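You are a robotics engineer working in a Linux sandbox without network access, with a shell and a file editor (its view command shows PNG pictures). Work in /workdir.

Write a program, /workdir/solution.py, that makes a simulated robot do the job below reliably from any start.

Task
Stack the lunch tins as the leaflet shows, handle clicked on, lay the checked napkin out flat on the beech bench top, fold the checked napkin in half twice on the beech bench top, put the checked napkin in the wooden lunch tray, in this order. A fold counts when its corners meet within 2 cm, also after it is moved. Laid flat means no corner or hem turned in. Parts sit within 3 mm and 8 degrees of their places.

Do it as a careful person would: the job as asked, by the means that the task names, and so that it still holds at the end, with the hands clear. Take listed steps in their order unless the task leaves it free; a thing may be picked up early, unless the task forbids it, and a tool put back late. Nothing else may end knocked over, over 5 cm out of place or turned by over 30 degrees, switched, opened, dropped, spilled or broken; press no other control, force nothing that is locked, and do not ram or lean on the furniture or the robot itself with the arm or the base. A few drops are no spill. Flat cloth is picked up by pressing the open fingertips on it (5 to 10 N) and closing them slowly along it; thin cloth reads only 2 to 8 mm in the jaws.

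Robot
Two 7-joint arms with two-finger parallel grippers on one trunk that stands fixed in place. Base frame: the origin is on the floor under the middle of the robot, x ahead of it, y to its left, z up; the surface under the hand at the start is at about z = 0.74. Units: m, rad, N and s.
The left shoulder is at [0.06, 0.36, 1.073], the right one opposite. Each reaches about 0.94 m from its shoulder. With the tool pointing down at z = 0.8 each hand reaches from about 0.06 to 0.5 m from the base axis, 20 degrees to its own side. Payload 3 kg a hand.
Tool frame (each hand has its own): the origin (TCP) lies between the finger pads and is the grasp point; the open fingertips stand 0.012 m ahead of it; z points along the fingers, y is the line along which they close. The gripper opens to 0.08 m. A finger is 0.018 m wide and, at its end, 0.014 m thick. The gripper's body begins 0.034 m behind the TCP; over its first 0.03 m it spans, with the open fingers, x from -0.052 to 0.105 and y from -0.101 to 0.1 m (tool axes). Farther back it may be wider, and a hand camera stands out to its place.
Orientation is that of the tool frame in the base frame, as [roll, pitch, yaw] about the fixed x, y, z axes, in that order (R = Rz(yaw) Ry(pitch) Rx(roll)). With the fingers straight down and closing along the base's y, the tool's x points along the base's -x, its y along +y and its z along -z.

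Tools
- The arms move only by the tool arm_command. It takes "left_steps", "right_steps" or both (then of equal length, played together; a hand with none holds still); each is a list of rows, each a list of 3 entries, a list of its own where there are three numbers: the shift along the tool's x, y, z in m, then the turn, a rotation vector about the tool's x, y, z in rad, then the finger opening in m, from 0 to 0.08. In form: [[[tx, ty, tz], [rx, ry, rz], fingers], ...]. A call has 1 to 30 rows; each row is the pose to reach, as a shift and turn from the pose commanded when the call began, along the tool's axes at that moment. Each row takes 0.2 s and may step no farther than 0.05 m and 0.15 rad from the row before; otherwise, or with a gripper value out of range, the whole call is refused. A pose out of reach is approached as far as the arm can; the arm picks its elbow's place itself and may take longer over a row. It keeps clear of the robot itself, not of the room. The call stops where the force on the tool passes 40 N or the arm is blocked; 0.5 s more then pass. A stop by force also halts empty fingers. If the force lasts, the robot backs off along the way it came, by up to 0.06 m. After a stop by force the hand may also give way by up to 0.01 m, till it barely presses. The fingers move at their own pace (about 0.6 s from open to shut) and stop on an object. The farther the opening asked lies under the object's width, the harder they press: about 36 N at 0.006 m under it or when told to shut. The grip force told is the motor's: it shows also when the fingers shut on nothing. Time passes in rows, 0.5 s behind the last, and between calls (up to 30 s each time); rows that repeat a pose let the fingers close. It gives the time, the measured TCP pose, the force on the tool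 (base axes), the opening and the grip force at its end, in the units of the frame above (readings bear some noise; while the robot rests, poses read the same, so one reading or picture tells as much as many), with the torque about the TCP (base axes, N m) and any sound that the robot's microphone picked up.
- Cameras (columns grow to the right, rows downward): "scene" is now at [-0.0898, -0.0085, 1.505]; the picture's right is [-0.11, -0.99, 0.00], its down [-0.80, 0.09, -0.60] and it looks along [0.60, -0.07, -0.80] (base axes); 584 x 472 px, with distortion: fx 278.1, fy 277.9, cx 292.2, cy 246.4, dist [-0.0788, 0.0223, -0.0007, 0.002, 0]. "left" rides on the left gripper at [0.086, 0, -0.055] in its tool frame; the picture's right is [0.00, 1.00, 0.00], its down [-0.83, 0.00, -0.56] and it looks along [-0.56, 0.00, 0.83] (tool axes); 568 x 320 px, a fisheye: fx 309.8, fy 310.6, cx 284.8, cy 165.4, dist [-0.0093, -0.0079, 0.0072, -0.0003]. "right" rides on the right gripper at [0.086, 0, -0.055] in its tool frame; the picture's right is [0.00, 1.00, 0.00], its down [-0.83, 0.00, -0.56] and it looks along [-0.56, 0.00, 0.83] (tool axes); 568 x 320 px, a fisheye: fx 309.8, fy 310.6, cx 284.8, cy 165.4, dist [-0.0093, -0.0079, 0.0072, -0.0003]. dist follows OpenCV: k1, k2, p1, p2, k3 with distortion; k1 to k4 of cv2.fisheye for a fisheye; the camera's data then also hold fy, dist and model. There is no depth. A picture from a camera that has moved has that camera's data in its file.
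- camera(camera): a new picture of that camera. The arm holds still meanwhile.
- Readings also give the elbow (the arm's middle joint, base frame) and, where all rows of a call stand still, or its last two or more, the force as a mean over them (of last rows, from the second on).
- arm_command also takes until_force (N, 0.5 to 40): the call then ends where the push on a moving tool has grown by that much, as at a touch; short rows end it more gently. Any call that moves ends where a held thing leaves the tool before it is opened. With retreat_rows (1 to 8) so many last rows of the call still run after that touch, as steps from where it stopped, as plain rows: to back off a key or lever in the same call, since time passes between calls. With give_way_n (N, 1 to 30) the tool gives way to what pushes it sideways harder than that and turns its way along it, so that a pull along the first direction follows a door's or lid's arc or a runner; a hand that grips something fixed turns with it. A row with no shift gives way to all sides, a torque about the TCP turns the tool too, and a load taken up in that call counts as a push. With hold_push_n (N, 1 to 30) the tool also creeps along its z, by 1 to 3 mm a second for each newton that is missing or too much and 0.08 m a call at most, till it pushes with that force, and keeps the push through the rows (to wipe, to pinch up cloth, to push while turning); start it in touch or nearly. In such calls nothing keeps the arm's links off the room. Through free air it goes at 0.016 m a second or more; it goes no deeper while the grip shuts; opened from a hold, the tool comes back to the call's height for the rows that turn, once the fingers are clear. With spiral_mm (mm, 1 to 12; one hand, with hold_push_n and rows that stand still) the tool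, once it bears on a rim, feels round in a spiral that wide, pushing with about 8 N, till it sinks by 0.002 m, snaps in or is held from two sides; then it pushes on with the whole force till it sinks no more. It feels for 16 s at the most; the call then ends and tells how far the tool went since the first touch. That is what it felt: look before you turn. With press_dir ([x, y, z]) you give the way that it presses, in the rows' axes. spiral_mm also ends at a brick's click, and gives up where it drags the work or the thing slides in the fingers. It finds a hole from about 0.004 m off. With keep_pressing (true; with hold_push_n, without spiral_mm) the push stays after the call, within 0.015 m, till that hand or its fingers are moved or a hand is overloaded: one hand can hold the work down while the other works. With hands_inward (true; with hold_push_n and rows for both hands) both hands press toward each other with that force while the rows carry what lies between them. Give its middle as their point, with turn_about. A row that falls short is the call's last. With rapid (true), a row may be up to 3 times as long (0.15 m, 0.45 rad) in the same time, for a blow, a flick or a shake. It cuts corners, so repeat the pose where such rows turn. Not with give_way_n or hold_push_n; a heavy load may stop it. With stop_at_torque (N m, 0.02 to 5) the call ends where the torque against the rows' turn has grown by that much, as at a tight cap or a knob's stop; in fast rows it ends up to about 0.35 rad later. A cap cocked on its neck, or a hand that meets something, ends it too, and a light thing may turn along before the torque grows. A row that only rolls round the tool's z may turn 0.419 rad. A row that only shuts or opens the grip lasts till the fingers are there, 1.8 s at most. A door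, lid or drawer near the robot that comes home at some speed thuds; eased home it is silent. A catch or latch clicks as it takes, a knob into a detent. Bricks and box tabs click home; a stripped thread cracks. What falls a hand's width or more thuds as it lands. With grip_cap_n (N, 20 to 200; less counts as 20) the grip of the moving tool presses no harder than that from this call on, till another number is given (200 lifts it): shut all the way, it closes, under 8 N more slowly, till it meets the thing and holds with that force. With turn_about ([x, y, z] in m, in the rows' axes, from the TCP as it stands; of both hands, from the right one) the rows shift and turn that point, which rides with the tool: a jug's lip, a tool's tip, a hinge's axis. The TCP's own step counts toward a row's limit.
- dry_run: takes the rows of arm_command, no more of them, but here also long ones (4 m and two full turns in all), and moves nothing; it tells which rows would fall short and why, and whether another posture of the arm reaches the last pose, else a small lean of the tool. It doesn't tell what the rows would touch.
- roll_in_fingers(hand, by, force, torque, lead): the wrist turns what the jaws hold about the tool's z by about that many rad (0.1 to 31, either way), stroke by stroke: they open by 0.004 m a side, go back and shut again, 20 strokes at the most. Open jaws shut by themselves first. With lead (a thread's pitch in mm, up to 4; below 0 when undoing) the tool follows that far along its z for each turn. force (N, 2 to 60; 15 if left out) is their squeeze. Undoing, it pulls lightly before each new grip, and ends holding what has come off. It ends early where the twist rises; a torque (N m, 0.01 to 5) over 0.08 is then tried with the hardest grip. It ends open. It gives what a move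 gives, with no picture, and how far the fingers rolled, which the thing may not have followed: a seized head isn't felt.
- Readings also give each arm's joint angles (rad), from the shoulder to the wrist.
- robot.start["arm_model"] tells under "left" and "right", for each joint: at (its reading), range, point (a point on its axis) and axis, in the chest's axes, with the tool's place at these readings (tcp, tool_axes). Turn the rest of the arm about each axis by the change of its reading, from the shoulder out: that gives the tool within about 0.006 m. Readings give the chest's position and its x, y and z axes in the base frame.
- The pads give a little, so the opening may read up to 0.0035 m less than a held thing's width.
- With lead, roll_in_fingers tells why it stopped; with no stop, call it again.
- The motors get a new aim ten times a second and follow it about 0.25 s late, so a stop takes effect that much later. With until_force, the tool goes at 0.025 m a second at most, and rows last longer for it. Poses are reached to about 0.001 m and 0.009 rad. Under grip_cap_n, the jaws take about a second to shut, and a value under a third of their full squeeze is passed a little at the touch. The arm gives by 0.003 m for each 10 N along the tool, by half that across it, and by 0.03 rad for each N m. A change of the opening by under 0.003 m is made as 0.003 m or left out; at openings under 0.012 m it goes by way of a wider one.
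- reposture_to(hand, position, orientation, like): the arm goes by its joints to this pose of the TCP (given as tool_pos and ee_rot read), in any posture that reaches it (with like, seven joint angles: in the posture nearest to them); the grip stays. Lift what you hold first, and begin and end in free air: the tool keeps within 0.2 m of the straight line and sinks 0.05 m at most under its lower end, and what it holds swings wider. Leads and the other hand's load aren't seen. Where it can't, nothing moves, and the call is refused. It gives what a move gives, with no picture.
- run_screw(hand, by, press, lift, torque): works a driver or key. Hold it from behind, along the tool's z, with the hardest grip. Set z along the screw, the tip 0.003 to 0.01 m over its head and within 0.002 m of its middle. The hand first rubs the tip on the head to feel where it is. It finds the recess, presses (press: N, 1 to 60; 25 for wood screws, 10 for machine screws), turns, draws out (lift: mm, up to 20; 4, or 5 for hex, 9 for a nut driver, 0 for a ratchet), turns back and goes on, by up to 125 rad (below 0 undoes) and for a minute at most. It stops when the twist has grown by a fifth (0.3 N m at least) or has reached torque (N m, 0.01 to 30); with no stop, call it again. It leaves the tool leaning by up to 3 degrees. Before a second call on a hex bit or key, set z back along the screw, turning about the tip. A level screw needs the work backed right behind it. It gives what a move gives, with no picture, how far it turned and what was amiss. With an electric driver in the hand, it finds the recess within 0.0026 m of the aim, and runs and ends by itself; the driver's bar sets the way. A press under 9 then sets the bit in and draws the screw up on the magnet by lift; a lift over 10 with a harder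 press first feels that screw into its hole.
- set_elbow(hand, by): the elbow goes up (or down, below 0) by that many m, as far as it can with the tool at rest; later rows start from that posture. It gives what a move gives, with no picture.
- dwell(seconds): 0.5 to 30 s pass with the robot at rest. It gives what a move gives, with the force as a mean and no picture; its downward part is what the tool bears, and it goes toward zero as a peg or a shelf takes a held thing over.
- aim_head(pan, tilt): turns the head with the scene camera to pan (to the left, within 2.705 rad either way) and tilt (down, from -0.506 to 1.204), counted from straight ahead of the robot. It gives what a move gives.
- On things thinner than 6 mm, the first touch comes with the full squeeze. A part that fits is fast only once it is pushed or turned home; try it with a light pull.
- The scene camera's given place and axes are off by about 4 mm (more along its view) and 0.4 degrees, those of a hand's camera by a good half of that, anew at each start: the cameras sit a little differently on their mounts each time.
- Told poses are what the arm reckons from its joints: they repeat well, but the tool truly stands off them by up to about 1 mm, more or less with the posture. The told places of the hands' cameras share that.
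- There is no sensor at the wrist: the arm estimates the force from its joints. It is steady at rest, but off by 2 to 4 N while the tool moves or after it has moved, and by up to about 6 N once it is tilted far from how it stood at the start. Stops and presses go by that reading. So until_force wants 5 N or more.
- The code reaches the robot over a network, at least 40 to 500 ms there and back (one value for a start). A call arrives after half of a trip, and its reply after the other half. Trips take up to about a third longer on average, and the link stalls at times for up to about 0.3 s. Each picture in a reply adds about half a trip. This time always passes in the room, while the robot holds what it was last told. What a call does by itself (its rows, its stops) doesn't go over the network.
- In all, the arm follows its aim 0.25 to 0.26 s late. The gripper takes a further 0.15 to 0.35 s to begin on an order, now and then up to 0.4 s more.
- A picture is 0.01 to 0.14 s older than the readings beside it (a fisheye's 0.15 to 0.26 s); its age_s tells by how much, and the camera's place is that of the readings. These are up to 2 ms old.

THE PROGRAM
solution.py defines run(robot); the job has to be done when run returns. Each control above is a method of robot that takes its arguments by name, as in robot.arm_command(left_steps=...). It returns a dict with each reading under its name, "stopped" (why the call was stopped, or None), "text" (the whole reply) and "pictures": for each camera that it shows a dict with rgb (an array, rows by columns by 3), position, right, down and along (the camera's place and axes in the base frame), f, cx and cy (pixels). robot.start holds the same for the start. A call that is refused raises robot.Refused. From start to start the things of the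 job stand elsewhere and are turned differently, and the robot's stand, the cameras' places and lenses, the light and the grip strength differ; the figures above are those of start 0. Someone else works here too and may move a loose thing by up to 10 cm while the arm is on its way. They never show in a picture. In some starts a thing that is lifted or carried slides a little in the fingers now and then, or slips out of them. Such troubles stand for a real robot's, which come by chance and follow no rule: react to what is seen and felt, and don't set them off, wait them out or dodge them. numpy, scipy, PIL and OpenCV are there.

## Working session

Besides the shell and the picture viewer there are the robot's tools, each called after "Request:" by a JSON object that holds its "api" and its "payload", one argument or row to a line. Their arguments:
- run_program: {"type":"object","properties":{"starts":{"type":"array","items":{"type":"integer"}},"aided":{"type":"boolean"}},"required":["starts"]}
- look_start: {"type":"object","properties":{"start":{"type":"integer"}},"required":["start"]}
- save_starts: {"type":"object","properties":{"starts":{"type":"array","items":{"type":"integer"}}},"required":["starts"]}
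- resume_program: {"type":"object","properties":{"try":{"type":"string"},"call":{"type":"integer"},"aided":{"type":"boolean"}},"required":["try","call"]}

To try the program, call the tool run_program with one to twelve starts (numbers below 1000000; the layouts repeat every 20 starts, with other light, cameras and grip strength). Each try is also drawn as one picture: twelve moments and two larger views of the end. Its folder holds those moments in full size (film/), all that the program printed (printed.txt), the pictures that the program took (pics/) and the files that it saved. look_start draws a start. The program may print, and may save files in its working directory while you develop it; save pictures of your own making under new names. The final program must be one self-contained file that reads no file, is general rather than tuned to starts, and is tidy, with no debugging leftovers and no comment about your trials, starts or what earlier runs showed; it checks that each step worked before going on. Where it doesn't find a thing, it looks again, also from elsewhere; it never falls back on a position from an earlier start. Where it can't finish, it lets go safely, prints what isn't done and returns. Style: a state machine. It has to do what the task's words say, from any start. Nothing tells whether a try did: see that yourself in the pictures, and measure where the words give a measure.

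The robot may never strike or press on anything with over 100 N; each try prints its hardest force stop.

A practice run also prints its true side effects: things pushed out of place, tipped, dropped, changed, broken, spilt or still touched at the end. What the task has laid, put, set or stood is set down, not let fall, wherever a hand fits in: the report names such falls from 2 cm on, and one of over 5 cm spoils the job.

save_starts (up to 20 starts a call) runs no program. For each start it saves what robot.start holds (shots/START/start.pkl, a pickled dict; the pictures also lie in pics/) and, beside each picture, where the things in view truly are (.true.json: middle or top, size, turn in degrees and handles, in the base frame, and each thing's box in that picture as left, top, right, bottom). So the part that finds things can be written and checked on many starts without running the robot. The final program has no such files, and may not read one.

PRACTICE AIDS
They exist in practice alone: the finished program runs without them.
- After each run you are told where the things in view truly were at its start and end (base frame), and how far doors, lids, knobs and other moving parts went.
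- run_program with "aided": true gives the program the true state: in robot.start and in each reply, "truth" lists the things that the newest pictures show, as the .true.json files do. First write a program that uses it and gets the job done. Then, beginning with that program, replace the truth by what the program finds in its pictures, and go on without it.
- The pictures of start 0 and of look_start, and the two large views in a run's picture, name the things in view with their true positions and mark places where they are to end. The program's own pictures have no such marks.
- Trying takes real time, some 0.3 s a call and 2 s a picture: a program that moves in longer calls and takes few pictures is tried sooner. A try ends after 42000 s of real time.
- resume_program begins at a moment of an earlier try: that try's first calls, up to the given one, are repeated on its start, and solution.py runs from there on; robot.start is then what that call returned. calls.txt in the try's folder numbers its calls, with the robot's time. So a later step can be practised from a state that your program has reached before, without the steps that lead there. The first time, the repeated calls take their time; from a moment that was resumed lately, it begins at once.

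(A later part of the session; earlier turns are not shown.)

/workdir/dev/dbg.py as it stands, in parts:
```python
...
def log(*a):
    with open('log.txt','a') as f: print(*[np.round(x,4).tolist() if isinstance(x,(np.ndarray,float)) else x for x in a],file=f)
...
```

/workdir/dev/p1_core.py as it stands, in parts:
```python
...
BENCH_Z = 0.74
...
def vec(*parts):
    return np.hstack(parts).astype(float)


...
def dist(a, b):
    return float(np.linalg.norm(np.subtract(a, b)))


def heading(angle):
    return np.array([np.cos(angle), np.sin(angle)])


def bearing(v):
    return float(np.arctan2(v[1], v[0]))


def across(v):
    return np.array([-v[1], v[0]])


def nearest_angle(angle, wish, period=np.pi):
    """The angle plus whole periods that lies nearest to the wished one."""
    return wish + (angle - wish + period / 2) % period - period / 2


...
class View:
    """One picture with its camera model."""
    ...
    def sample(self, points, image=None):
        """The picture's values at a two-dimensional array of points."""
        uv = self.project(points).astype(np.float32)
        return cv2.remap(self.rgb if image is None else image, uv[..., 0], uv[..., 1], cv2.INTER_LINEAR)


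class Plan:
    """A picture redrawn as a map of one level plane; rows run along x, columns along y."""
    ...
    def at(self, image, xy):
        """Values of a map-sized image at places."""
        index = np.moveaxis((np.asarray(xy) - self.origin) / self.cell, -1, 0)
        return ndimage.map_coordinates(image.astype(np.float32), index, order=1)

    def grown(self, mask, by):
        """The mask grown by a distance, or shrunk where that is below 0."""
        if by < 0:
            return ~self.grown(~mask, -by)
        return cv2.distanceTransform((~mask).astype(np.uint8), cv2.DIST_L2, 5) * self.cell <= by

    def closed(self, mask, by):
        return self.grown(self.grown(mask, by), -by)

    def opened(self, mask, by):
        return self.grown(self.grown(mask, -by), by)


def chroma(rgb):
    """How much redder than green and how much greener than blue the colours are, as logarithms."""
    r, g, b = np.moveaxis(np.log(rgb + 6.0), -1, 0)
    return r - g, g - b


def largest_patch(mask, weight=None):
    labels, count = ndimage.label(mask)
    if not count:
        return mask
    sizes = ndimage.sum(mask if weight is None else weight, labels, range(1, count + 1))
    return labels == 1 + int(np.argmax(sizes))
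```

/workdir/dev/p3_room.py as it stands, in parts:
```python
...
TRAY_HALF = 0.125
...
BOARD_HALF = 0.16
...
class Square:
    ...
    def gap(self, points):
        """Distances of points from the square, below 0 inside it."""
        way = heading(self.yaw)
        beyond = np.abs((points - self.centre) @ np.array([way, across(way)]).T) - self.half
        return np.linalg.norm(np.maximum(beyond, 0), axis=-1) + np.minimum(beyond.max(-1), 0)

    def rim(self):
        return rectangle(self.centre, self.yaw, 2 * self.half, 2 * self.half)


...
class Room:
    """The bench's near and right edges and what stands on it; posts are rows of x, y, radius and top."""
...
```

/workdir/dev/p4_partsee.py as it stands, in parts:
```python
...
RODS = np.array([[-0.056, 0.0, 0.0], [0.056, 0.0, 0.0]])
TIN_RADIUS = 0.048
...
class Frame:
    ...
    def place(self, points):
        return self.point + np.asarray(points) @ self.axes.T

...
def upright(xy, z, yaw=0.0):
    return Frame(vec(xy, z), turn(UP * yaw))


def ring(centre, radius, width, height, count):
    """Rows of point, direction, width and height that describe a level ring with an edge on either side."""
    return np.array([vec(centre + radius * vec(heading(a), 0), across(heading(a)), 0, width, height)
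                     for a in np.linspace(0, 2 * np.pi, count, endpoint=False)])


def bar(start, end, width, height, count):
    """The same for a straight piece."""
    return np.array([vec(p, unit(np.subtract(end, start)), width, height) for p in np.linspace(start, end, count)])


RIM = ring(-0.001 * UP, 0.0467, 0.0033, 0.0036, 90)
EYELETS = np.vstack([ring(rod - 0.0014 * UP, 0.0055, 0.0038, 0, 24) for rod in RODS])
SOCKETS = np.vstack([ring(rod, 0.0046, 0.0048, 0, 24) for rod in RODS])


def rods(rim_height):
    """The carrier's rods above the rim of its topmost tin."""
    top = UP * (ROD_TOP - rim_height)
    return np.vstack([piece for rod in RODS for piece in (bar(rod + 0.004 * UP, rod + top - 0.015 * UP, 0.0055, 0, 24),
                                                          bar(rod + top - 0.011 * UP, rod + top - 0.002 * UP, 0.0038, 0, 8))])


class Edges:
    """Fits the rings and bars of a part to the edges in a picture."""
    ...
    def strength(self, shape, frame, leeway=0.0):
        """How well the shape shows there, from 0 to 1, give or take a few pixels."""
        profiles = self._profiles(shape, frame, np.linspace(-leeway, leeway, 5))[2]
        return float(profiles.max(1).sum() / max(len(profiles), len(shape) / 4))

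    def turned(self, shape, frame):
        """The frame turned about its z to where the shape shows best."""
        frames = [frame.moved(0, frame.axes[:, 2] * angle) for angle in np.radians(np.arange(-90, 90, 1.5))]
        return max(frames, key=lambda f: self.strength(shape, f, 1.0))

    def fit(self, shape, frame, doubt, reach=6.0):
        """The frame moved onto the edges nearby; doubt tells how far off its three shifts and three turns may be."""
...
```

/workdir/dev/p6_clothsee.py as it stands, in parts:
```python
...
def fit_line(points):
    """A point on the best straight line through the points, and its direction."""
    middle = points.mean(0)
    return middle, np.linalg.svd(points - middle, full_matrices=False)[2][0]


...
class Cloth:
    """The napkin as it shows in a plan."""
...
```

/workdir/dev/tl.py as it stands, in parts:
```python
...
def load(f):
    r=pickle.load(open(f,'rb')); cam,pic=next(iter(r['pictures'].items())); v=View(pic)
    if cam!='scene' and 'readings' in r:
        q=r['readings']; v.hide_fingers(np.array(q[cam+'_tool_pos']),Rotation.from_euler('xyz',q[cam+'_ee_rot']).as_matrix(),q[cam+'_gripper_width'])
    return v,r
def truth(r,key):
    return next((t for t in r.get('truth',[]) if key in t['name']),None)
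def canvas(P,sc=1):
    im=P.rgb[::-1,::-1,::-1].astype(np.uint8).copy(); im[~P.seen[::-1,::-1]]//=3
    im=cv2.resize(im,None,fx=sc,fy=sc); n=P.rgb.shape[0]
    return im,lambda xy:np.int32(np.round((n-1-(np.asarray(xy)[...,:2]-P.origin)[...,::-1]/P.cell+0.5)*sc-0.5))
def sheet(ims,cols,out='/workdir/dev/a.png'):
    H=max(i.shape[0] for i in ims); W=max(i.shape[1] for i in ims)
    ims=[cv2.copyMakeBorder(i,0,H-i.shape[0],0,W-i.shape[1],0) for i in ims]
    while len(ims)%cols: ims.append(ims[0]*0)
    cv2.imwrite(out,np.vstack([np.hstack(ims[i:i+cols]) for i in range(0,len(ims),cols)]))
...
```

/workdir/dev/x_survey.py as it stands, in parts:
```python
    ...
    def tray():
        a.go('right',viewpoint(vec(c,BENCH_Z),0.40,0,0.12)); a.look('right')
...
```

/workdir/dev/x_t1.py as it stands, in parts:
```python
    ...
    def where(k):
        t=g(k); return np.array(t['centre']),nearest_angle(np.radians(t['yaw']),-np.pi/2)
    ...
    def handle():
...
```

View /workdir/dev/a.png

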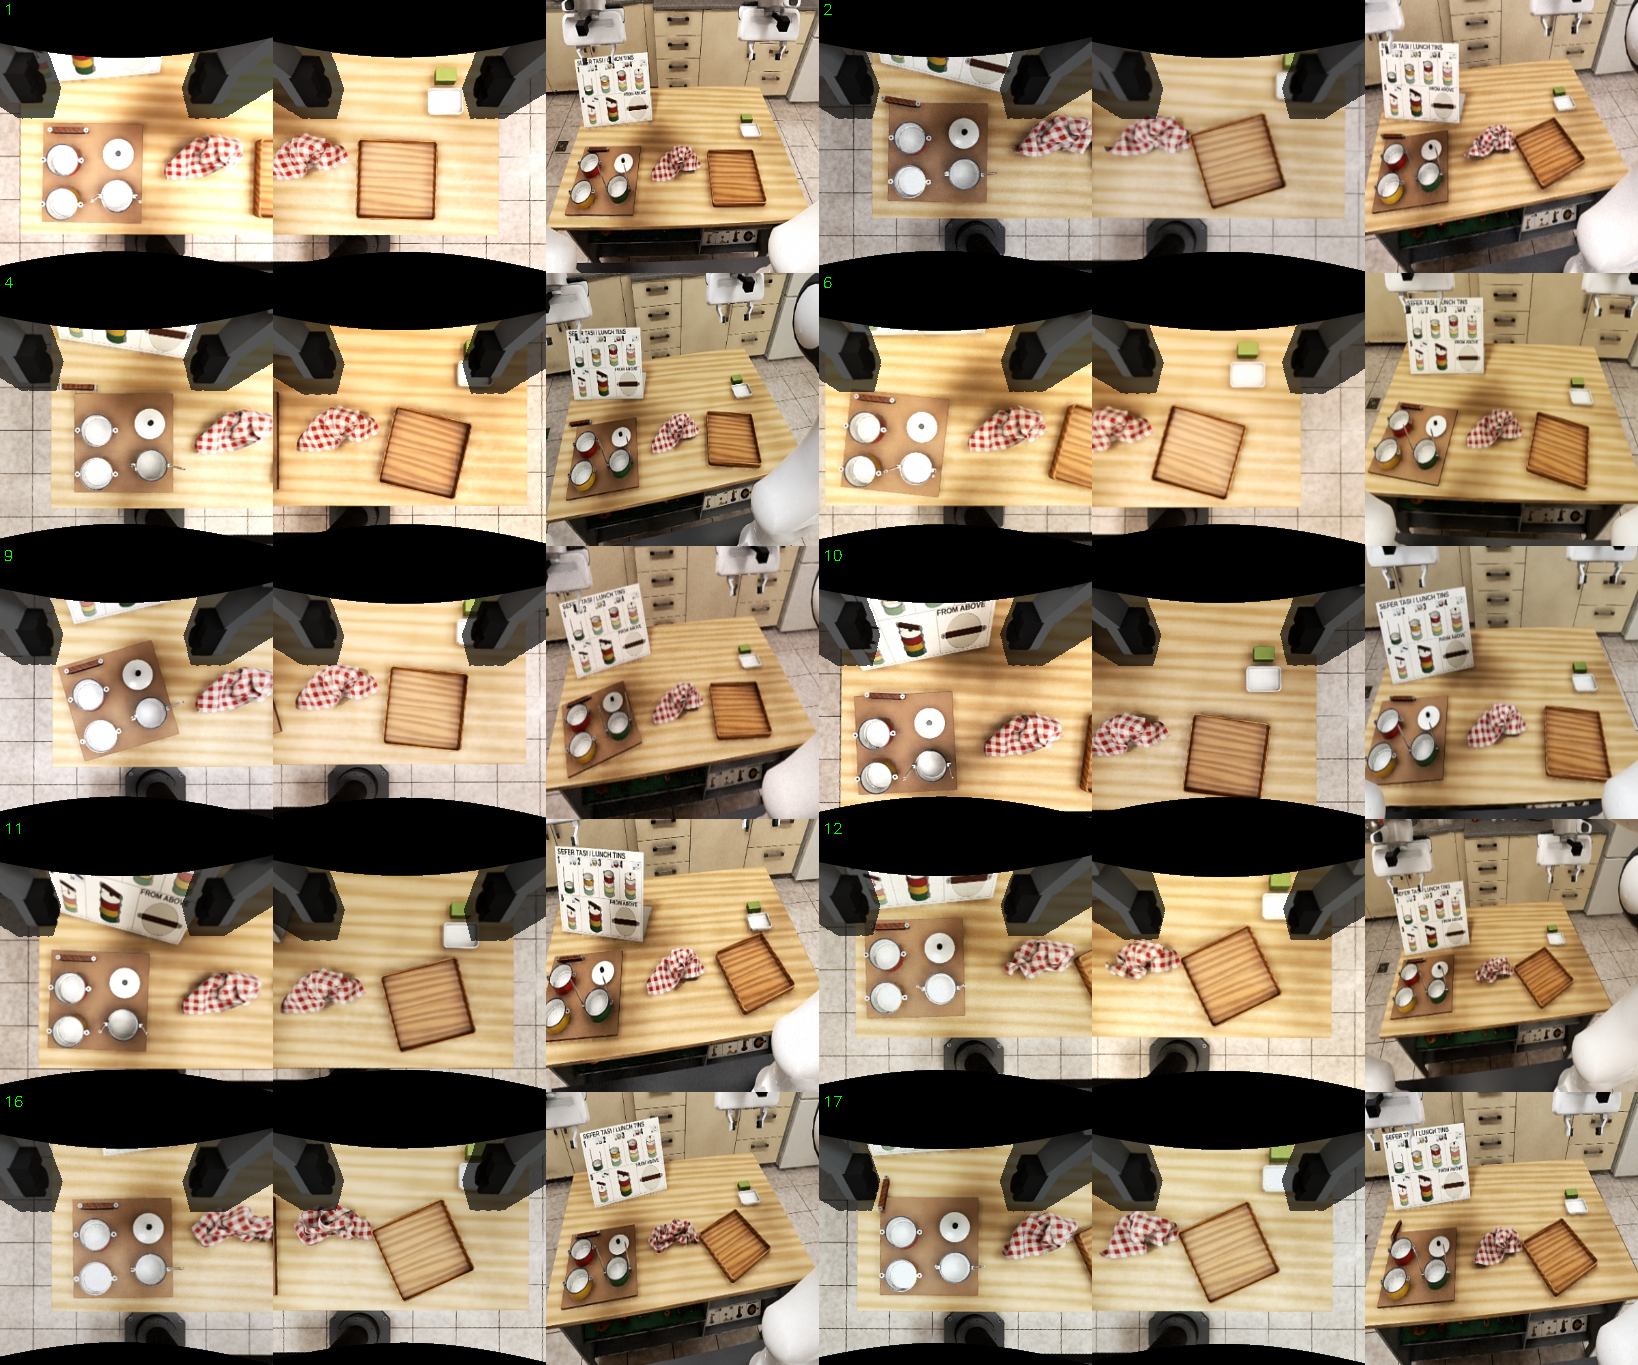

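```bash
cd /workdir/dev; cat >> p3_room.py <<'E'


def find_square(plan, redness, half):
    """The square of that size which is redder along the inside of all its sides than outside them, and by how much."""
    steps = np.arange(-round(1.6 * half / plan.cell), round(1.6 * half / plan.cell) + 1) * plan.cell
    grid = np.stack(np.meshgrid(steps, steps, indexing="ij"), -1)
    found = []
    for yaw in np.radians(np.arange(-45, 45, 2)):
        sides = []
        for way in (heading(yaw + k * np.pi / 2) for k in range(4)):
            inside = (half - grid @ way) / 0.01
            kernel = inside * np.exp(-inside ** 2) * (abs(grid @ across(way)) < half - 0.01)
            sides.append(np.clip(cv2.filter2D(redness, -1, 2 * kernel / abs(kernel).sum()), -0.15, 0.15))
        score = np.mean(sides, 0)
        found.append((Square(plan.xy.reshape(-1, 2)[score.argmax()], yaw, half), score.max()))
    return max(found, key=lambda entry: entry[1])


def find_room(view):
    """The room as the head's camera shows it, or None."""
    plan = Plan(view, (0.62, -0.08), 0.78, BENCH_Z + 0.008, 0.004)
    redness, yellowness = chroma(cv2.GaussianBlur(plan.rgb, (0, 0), 0.8))
    middle = plan.seen & (np.linalg.norm(plan.xy - (0.7, -0.15), axis=-1) < 0.25)
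    red, yellow = np.median(redness[middle]), np.median(yellowness[middle])
    wood = plan.seen & (yellowness > 0.62 * yellow) & (redness > 0.4 * red)
    patch = largest_patch(plan.opened(wood, 0.012), middle)
    near = np.median([row.min() for row in (plan.xy[patch[:, j], j, 0] for j in np.flatnonzero(patch.any(0)))])
    right = np.median([row.min() for row in (plan.xy[i, patch[i], 1] for i in np.flatnonzero(patch.any(1))[:150])])
    x, y = np.moveaxis(plan.xy, -1, 0)
    bench = (x > near + 0.02) & (x < near + 0.7) & (y > right + 0.02) & (y < right + 1.19)
    redness = np.where(wood, np.clip(redness, red - 0.1, red + 0.25), red).astype(np.float32)
    (board, board_match), (tray, tray_match) = (find_square(plan, redness, half) for half in (BOARD_HALF, TRAY_HALF))
    print(round(board_match,3),round(tray_match,3),end=' ')
    if min(board_match, tray_match) < 0.04:
        return None
    others = plan.seen & bench & (~wood | (chroma(plan.rgb)[0] < 0.4 * red)) & (board.gap(plan.xy) > 0.03) & (tray.gap(plan.xy) > 0.02)
    others &= ~plan.grown(Cloth(plan).mask, 0.04)
    labels, count = ndimage.label(plan.closed(plan.opened(others, 0.008), 0.02))
    posts = []
    for thing in (labels == k + 1 for k in range(count)):
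        top = 0.27 if thing.sum() * plan.cell ** 2 > 0.04 else 0.035
        depth = np.cumsum(thing, 0) * plan.cell
        cells = np.dstack([plan.xy, np.full(x.shape, 0.02), BENCH_Z + np.minimum(0.02 + 1.4 * depth, top)])
        posts.append(cells[::6, ::6][(thing & (depth < 0.2))[::6, ::6]])
    return Room(near + 0.008, right, board, tray, np.vstack(posts + [np.zeros((0, 4))]))
E
cat > t_room.py <<'E'
from tl import *
import json,time
ims=[]
def one(v,T,tag):
    t0=time.time(); R=find_room(v); dt=time.time()-t0
    if R is None: print(tag,'NONE'); return
    bx,by=T['beech bench top']['top'][:2]
    e=lambda s,n:(np.int32((s.centre-T[n]['centre'][:2])*1000).tolist(),int(np.degrees(nearest_angle(s.yaw-np.radians(T[n]['yaw']),0,np.pi/2))))
    print(tag,'near %d right %d'%((R.near-bx+0.395)*1000,(R.right-by+0.605)*1000),e(R.board,'brown prep board'),e(R.tray,'wooden lunch tray'),len(R.posts),'%.1fs'%dt)
    im,px=canvas(Plan(v,(0.62,-0.08),0.78,0.748,0.005))
    for s in (R.board,R.tray): cv2.polylines(im,[px(s.rim())],True,(255,0,0))
    for p in R.posts: cv2.circle(im,px(p[:2]),2,(0,0,255) if p[3]>0.8 else (0,160,0),-1)
    cv2.polylines(im,[px([(R.near,0.6),(R.near,R.right),(1.1,R.right)])],False,(0,255,0)); ims.append(im[40:260])
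for s in (1,2,4,6,9,10,11,12,16,17):
    T={}
    for f in glob.glob(f'../shots/{s}/pics/*.true.json'):
        for t in json.load(open(f))['things']: T[t['name']]=t
    one(load(f'../runs/008_start{s}/004_survey.pkl')[0],T,s)
for s in (0,3,5,7,8,13,14,15,18,19):
    T={}
    for f in glob.glob(f'../shots/{s}/pics/*.true.json'):
        for t in json.load(open(f))['things']: T[t['name']]=t
    one(View(pickle.load(open(f'../shots/{s}/start.pkl','rb'))['pictures']['scene']),T,s)
sheet(ims,5)
E
python3 t_room.py
```

```text
0.122 0.119 1 near -13 right 11 ([-1, -1], 0) ([6, 3], -4) 162 3.3s
0.081 0.093 2 near -2 right 15 ([10, 9], 0) ([20, 5], 2) 186 2.7s
0.099 0.1 4 near -9 right 15 ([1, 8], 0) ([31, -2], -1) 161 3.0s
0.119 0.119 6 near -9 right 1 ([5, -8], 1) ([11, -4], -3) 124 2.8s
0.112 0.107 9 near -10 right 15 ([-1, -1], 0) ([5, 1], 1) 164 2.9s
0.08 0.101 10 near 11 right -5 ([-8, -696], -8) ([13, -14], 4) 266 2.9s
0.107 0.094 11 near -11 right 1 ([-11, -5], 0) ([5, 4], 4) 196 3.1s
0.102 0.102 12 near -10 right 13 ([1, 9], 0) ([13, 11], 3) 210 3.2s
0.124 0.094 16 near -10 right 7 ([-2, 2], 0) ([4, 12], 3) 134 3.2s
0.114 0.107 17 near -14 right 5 ([-9, -10], 0) ([2, -3], -2) 156 3.0s
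0.106 0.115 0 near -7 right 17 ([-2, 7], 0) ([18, 2], 3) 194 3.1s
0.097 0.082 3 near -9 right -13 ([7, -8], 0) ([-7, -10], 0) 138 2.9s
0.094 0.097 5 near -17 right -3 ([-7, -6], 0) ([14, -15], -4) 226 3.0s
0.097 0.091 7 near -9 right 7 ([-1, 1], 0) ([7, 2], -3) 127 3.1s
0.09 0.083 8 near -10 right 3 ([0, -3], 0) ([7, -3], -2) 138 3.0s
0.103 0.085 13 near -11 right -3 ([-2, -2], 0) ([11, -5], 0) 193 3.2s
0.086 0.088 14 near -17 right -1 ([-3, -4], 0) ([12, -13], 3) 159 3.0s
0.09 0.122 15 near -15 right 17 ([-13, 4], 0) ([0, 3], 0) 200 3.1s
0.082 0.119 18 near -7 right 8 ([-77, -719], 0) ([21, -12], 6) 297 2.8s
0.107 0.099 19 near -13 right 11 ([-1, 6], 0) ([20, -4], 0) 103 2.6s
```

View /workdir/dev/a.png

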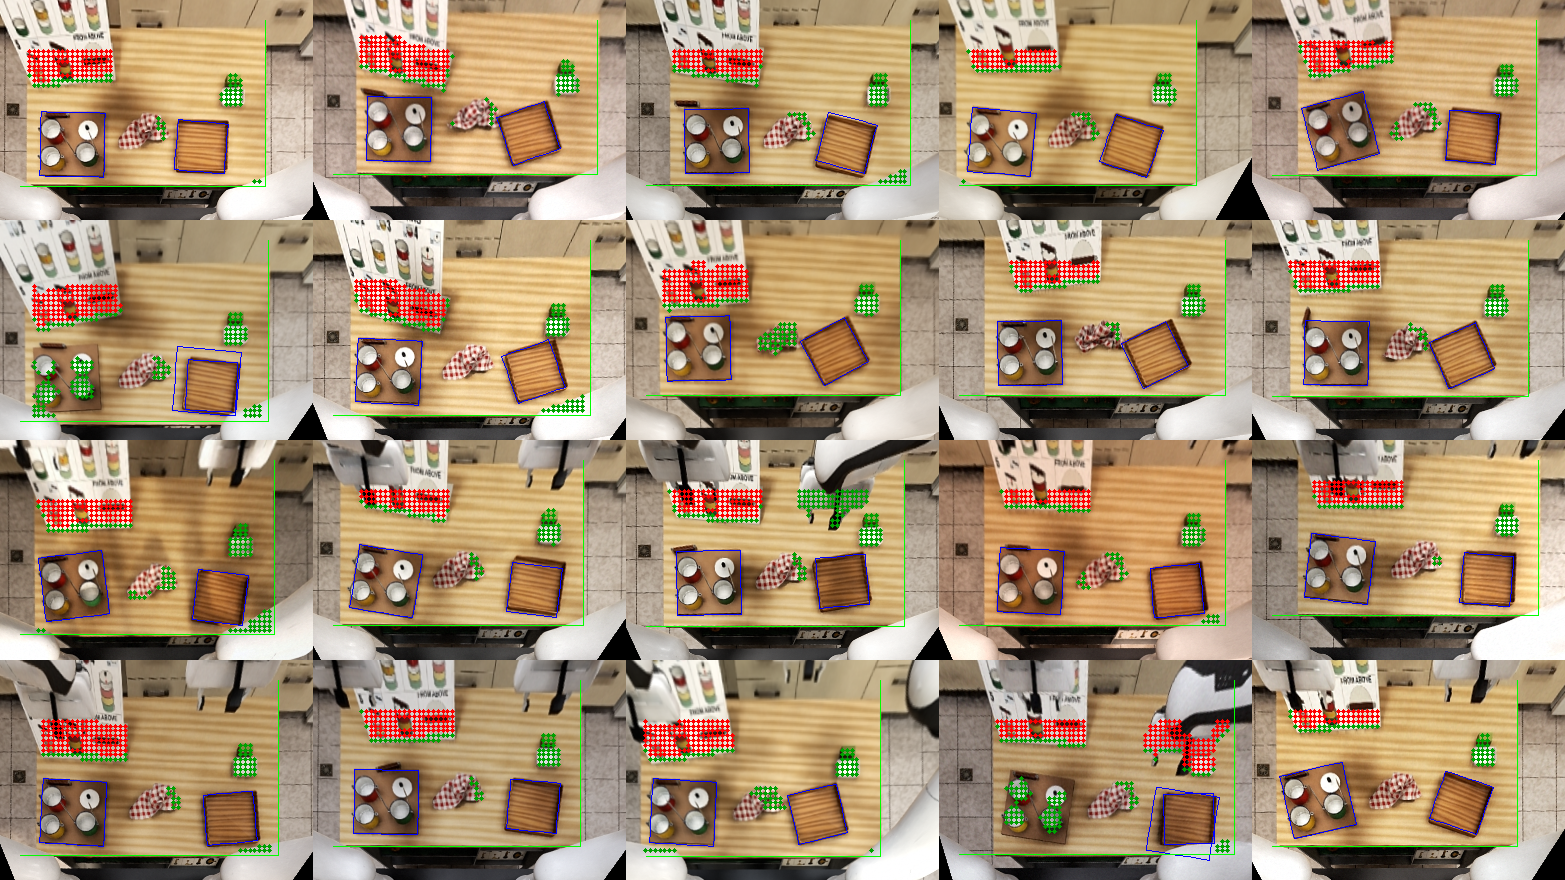

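```bash
cd /workdir/dev; python3 - <<'E'
s=open('p3_room.py').read()
a=s.index('def find_square')
s=s[:a]+'''def find_square(plan, redness, half):
    """The square of that size which is redder along the inside of its sides than outside them, or None."""
    steps = np.arange(-round(1.5 * half / plan.cell), round(1.5 * half / plan.cell) + 1) * plan.cell
    grid = np.stack(np.meshgrid(steps, steps, indexing="ij"), -1)
    found = []
    for yaw in np.radians(np.arange(-45, 45, 2.5)):
        score = 0
        for way in (heading(yaw + k * np.pi / 2) for k in range(4)):
            inside = (half - grid @ way) / 0.01
            kernel = inside * np.exp(-inside ** 2) * (abs(grid @ across(way)) < half - 0.01)
            score += np.clip(cv2.filter2D(np.float32(redness), -1, 2 * kernel / abs(kernel).sum()), -0.15, 0.15) / 4
        found.append((score.max(), Square(plan.xy.reshape(-1, 2)[score.argmax()], yaw, half)))
    score, square = max(found, key=lambda entry: entry[0])
    return square if score > 0.045 else None


def find_room(view):
    """The room as the head's camera shows it, or None."""
    plan = Plan(view, (0.62, -0.08), 0.78, BENCH_Z + 0.008, 0.004)
    x, y = np.moveaxis(plan.xy, -1, 0)
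    redness, yellowness = chroma(cv2.GaussianBlur(plan.rgb, (0, 0), 0.8))
    middle = plan.seen & (np.hypot(x - 0.7, y + 0.15) < 0.25)
    red, yellow = np.median(redness[middle]), np.median(yellowness[middle])
    wood = plan.seen & (yellowness > 0.62 * yellow) & (redness > 0.4 * red)
    patch = largest_patch(plan.opened(wood, 0.012), middle)
    near = np.median(np.where(patch, x, np.inf).min(0)[patch.any(0)]) + 0.016
    right = np.median(np.where(patch, y, np.inf).min(1)[patch.any(1)][:150])
    shade = np.where(wood | (redness > red), np.clip(redness - red, -0.1, 0.25), 0)
    tray = find_square(plan, shade, TRAY_HALF)
    board = tray and find_square(plan, shade * (tray.gap(plan.xy) > 0.04), BOARD_HALF)
    if not board:
        return None
    others = plan.seen & ~wood & (x > near + 0.02) & (x < near + 0.7) & (y > right + 0.02) & (y < right + 1.19)
    others = plan.opened(others & (board.gap(plan.xy) > 0.03) & (tray.gap(plan.xy) > 0.02), 0.008)
    labels, count = ndimage.label(plan.closed(others, 0.02))
    posts = [np.zeros((0, 4))]
    for thing in (labels == k + 1 for k in range(count)):
        napkin_or_arm = redness[thing].mean() > red or x[thing].min() < near + 0.04
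        if not napkin_or_arm:
            depth = np.cumsum(thing, 0) * plan.cell
            height = np.minimum(0.02 + 1.4 * depth, 0.27 if thing.sum() * plan.cell ** 2 > 0.03 else 0.035)
            cells = np.dstack([x, y, np.full(x.shape, 0.018), BENCH_Z + height])
            posts.append(cells[::6, ::6][(thing & (depth < 0.2))[::6, ::6]])
    return Room(near, right, board, tray, np.vstack(posts))
'''
open('p3_room.py','w').write(s)

s=open('p4_partsee.py').read()
s=s.replace('''SOCKETS = np.vstack([ring(rod, 0.0046, 0.0048, 0, 24) for rod in RODS])
''','''TIN = np.vstack([RIM, EYELETS])
LID = ring(0, TIN_RADIUS, 0, 0, 90)
SOCKETS = np.vstack([ring(rod, 0.0046, 0.0048, 0, 24) for rod in RODS])
HANDLE = np.vstack([SOCKETS, bar(RODS[0] * 0.8, RODS[1] * 0.8, 0.018, 0, 40)])
STANDING = 0.02, 0.02, 0.004, 1e-5, 1e-5, 0.2
HELD = 0.005, 0.005, 0.005, 0.05, 0.05, 0.05
''')
s+='''

def peaks(plan, score, least, apart):
    """The places where a score is highest in its neighbourhood, the best first."""
    tops = (score > least) & (score == ndimage.maximum_filter(score, round(2 * apart / plan.cell)))
    return plan.xy[tops][np.argsort(-score[tops])][:6]


def circle_kernel(plan, radius):
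    steps = np.arange(-round(radius / plan.cell) - 1, round(radius / plan.cell) + 2)
    return np.uint8(abs(np.hypot(steps[:, None], steps) - radius / plan.cell) < 0.8)


def wall_colour(view, frame):
    """The colour of a tin's wall on the side of the camera."""
    toward = bearing(view.place - frame.point)
    points = [[frame.point + vec(TIN_RADIUS * heading(toward + a), -down) for a in np.linspace(-0.7, 0.7, 12)]
              for down in (0.016, 0.022, 0.028)]
    redness, yellowness = (np.median(c) for c in chroma(view.sample(points).astype(float)))
    return "green" if redness < 0.15 else "red" if redness > 0.8 * yellowness + 0.15 else "yellow"


def find_rims(edges, near, half, z):
    """The dark rims of tins at about a height."""
    plan = Plan(edges.view, near, half, z, 0.0012)
    light = np.log(plan.rgb[..., 0] + 20)
    lines = np.minimum(cv2.morphologyEx(light, cv2.MORPH_BLACKHAT, np.ones((9, 9))), 0.5) * plan.seen
    kernel = circle_kernel(plan, 0.0467)
    score = cv2.filter2D(cv2.dilate(lines, np.ones((3, 3))), -1, kernel / kernel.sum(), borderType=cv2.BORDER_CONSTANT)
    rims = [edges.fit(RIM, upright(xy, z), STANDING, 4) for xy in peaks(plan, score, 0.27, 0.04)]
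    print('rims',[(round(float(plan.at(score,f.point[None,:2])[0]),2),round(edges.strength(RIM,f),2)) for f in rims])
    return [rim for rim in rims if edges.strength(RIM, rim) > 0.45]


def find_lids(edges, near, half, z):
    """White discs with a dark knob."""
    plan = Plan(edges.view, near, half, z + 0.014, 0.0012)
    light = cv2.GaussianBlur(np.log(plan.rgb[..., 2] + 20), (0, 0), 2)
    score = (cv2.erode(light, circle_kernel(plan, 0.024)) - light) * plan.seen
    lids = [edges.fit(LID, upright(xy, z), STANDING, 10) for xy in peaks(plan, score, 0.35, 0.04)]
    print('lids',[(round(float(plan.at(score,f.point[None,:2])[0]),2),round(edges.strength(LID,f),2)) for f in lids])
    return [lid for lid in lids if edges.strength(LID, lid) > 0.55]


def find_handles(edges, near, half, z):
    """Red-brown bars of the handle's size."""
    plan = Plan(edges.view, near, half, z - 0.004, 0.0012)
    redness, yellowness = chroma(cv2.GaussianBlur(plan.rgb, (0, 0), 1.2))
    tint = redness - 0.7 * yellowness
    for least in np.median(tint[plan.seen]) + np.arange(0.1, 0.7, 0.05):
        labels, count = ndimage.label(plan.opened(plan.closed(plan.seen & (tint > least), 0.002), 0.004))
        for patch in (plan.xy[labels == k + 1] for k in range(count)):
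            middle, way = fit_line(patch)
            length, width = np.ptp(patch @ way), np.ptp(patch @ across(way))
            if 0.085 < length < 0.115 and 0.012 < width < 0.03 and len(patch) * plan.cell ** 2 > 0.72 * length * width:
                yield edges.fit(HANDLE, upright(middle, z, bearing(way)), STANDING, 4)
'''
open('p4_partsee.py','w').write(s)
E
python3 t_room.py | cut -c1-90
cat > t_find.py <<'E'
from tl import *
import io,contextlib,time
fs=sorted(glob.glob('../runs/008_start*/002_survey.pkl')+glob.glob('../runs/008_start*/01[04]_parts.pkl')+glob.glob('../runs/024_start*/0[01]?_over.pkl')+glob.glob('../runs/005_start*/v[56]handle.pkl'))
for f in fs[::int(sys.argv[1])]:
    v,r=load(f); E=Edges(v); b=truth(r,'board')
    if not b: continue
    c=b['centre'][:2]; out=[]; o=io.StringIO(); t0=time.time()
    def near(fr):
        t=min((t for t in r['truth'] if 'centre' in t and 'board' not in t['name']),key=lambda t:dist(t['centre'][:2],fr.point[:2])); return t
    with contextlib.redirect_stdout(o):
        for fr in find_rims(E,c,0.28,0.795):
            t=near(fr); col=wall_colour(v,fr); sh=rods(0.04) if 'green' in t['name'] else EYELETS
            g=E.turned(sh,fr); ob=np.degrees(np.arctan2(dist(v.place[:2],fr.point[:2]),v.place[2]-0.795))
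            out.append('%s=%s@%d %dmm %d°'%(t['name'][0],col[0],ob,dist(t['centre'][:2],fr.point[:2])*1000,np.degrees(nearest_angle(g.yaw-np.radians(t['yaw']),0))))
        for fr in find_lids(E,c,0.28,0.759): t=near(fr); out.append('L:%s %dmm z%d'%(t['name'][-3:],dist(t['centre'][:2],fr.point[:2])*1000,fr.point[2]*1000))
        fr=next(find_handles(E,c,0.3,0.768),None)
        if fr: t=near(fr); out.append('H:%s %dmm %d° s%.2f'%(t['name'][-3:],dist(t['centre'][:2],fr.point[:2])*1000,np.degrees(nearest_angle(fr.yaw-np.radians(t['yaw']),0)),E.strength(SOCKETS,fr)))
    print(f[8:-4].replace('_start','/')[:13],'|'.join(out),o.getvalue().replace('\n',' ').replace(', ',',') if len(sys.argv)>2 else '')
E
python3 t_find.py 2 v
```

```text
1 near -5 right 11 ([-1, -1], 0) ([6, 3], -4) 165 2.3s
2 near 5 right 15 ([10, 9], 0) ([20, 9], 3) 178 2.2s
4 near -1 right 15 ([1, 8], 0) ([31, -2], -1) 155 2.3s
6 near -1 right 1 ([5, -8], 1) ([11, -4], -1) 126 2.4s
9 near -2 right 15 ([-1, -1], 0) ([5, 1], 1) 163 2.5s
10 near 19 right -5 ([15, 0], -3) ([13, -14], 3) 176 2.2s
11 near -3 right 1 ([-11, -5], 0) ([5, 0], 2) 180 2.5s
12 near -2 right 13 ([1, 9], 1) ([13, 11], 1) 172 2.4s
16 near -2 right 7 ([-2, 2], 0) ([4, 12], 3) 149 2.2s
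17 near -6 right 5 ([-9, -10], 0) ([2, 0], 2) 165 2.3s
0 near 1 right 17 ([-2, 7], 0) ([18, 2], 2) 166 2.3s
3 near -1 right -13 ([7, -8], 0) ([-7, -10], 0) 149 2.5s
5 near -9 right -3 ([-7, -6], 0) ([14, -15], -4) 246 2.2s
7 near -1 right 7 ([-1, 1], 1) ([11, 6], 2) 115 2.4s
8 near -2 right 3 ([0, -3], -1) ([7, -3], -2) 154 2.4s
13 near -3 right -3 ([-2, -2], 0) ([11, -17], 3) 175 2.3s
14 near -9 right -1 ([-3, -4], 0) ([12, -13], 3) 173 2.5s
15 near -7 right 17 ([-13, 4], 0) ([0, 3], -1) 174 2.3s
18 near 1 right 8 ([2, 5], 0) ([24, -12], 7) 241 2.4s
19 near -5 right 11 ([-1, 6], 0) ([20, -4], 1) 117 2.4s
005/17/v5hand L:lid 2mm z759|H:dle 6mm -1° s0.48 rims [] lids [(1.55,0.75),(0.0,0.26),(0.14,0.15),(0.0,0.29)] 
005/4/v5handl L:lid 5mm z762|H:dle 9mm 0° s0.29 rims [] lids [(1.75,0.71),(0.0,0.23),(0.6,0.13),(0.13,0.17)] 
008/1/014_par r=r@16 2mm 0°|L:lid 4mm z767|H:dle 2mm 0° s0.64 rims [(0.32,0.55)] lids [(1.81,0.73)] 
008/10/010_pa r=g@6 2mm 0°|g=g@36 2mm 0°|L:lid 2mm z762|H:dle 2mm 0° s0.69 rims [(0.46,0.62),(0.22,0.64)] lids [(1.7,0.79),(-0.81,0.33)] 
008/11/014_pa r=r@16 4mm -1°|L:lid 1mm z763|H:let 173mm 0° s0.42 rims [(0.34,0.56)] lids [(1.5,0.76)] 
008/12/010_pa r=g@5 2mm 0°|g=g@35 1mm 0°|L:lid 4mm z761|H:dle 1mm 0° s0.75 rims [(0.45,0.62),(0.22,0.65)] lids [(1.79,0.77)] 
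008/16/014_pa r=r@15 1mm 0°|L:lid 2mm z766|H:dle 1mm 0° s0.72 rims [(0.36,0.59)] lids [(1.83,0.74),(0.0,0.52),(-1.42,0.2)] 
008/17/010_pa r=g@5 3mm 0°|g=g@36 4mm 0°|L:lid 3mm z760|H:dle 7mm -5° s0.70 rims [(0.47,0.63),(0.21,0.63)] lids [(1.6,0.79)] 
008/2/014_par r=r@22 2mm 0°|L:lid 1mm z765|H:dle 2mm 0° s0.74 rims [(0.3,0.63)] lids [(2.07,0.79)] 
008/4/010_par r=g@4 3mm 0°|g=g@36 3mm 0°|L:lid 4mm z762|H:dle 12mm -1° s0.41 rims [(0.46,0.6),(0.19,0.61)] lids [(1.58,0.72)] 
008/6/014_par r=r@15 0mm 0°|L:lid 2mm z761|H:dle 0mm 0° s0.68 rims [(0.35,0.54)] lids [(1.0,0.77)] 
008/9/010_par r=g@5 3mm 0°|g=g@37 3mm 0°|y=y@23 4mm 0°|L:lid 3mm z763|L:kin 96mm z761|H:dle 3mm 0° s0.74 rims [(0.42,0.57),(0.3,0.63),(0.3,0.65)] lids [(0.0,0.75),(-0.94,0.24),(-0.76,0.19),(0.0,0.59)] 
024/1/005_ove g=y@24 3mm 0°|L:lid 4mm z766 rims [(0.44,0.6)] lids [(1.83,0.68),(-1.36,0.23)] 
024/1/010_ove r=r@35 5mm 0°|g=g@48 4mm 0°|y=y@23 4mm 0°|L:lid 7mm z764|H:dle 4mm 0° s0.46 rims [(0.49,0.69),(0.4,0.66),(0.46,0.57)] lids [(1.04,0.65),(-0.59,0.33),(-1.64,0.2),(-0.94,0.37),(-1.15,0.24)] 
024/10/005_ov g=y@25 1mm 0°|L:lid 0mm z763 rims [(0.43,0.63)] lids [(1.92,0.73),(-1.7,0.24),(0.0,0.36),(0.0,0.25)] 
024/10/010_ov r=r@35 1mm -1°|g=g@48 3mm 0°|y=y@23 1mm 0°|L:lid 7mm z763|H:dle 2mm 0° s0.44 rims [(0.5,0.73),(0.28,0.71),(0.44,0.62)] lids [(1.41,0.66),(-1.03,0.34),(0.0,0.45),(-0.36,0.17),(-1.22,0.26),(-0.09,0.24)] 
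024/9/005_ove g=y@24 2mm 0°|L:lid 4mm z760 rims [(0.36,0.64)] lids [(1.79,0.73),(0.0,0.27),(-1.16,0.21)] 
024/9/010_ove r=r@34 4mm -1°|g=g@48 4mm 0°|y=y@23 3mm 0°|L:lid 8mm z758|H:dle 5mm -1° s0.54 rims [(0.48,0.7),(0.18,0.68),(0.4,0.57)] lids [(1.6,0.67),(-0.55,0.31),(0.0,0.2),(-1.12,0.25)] 
```

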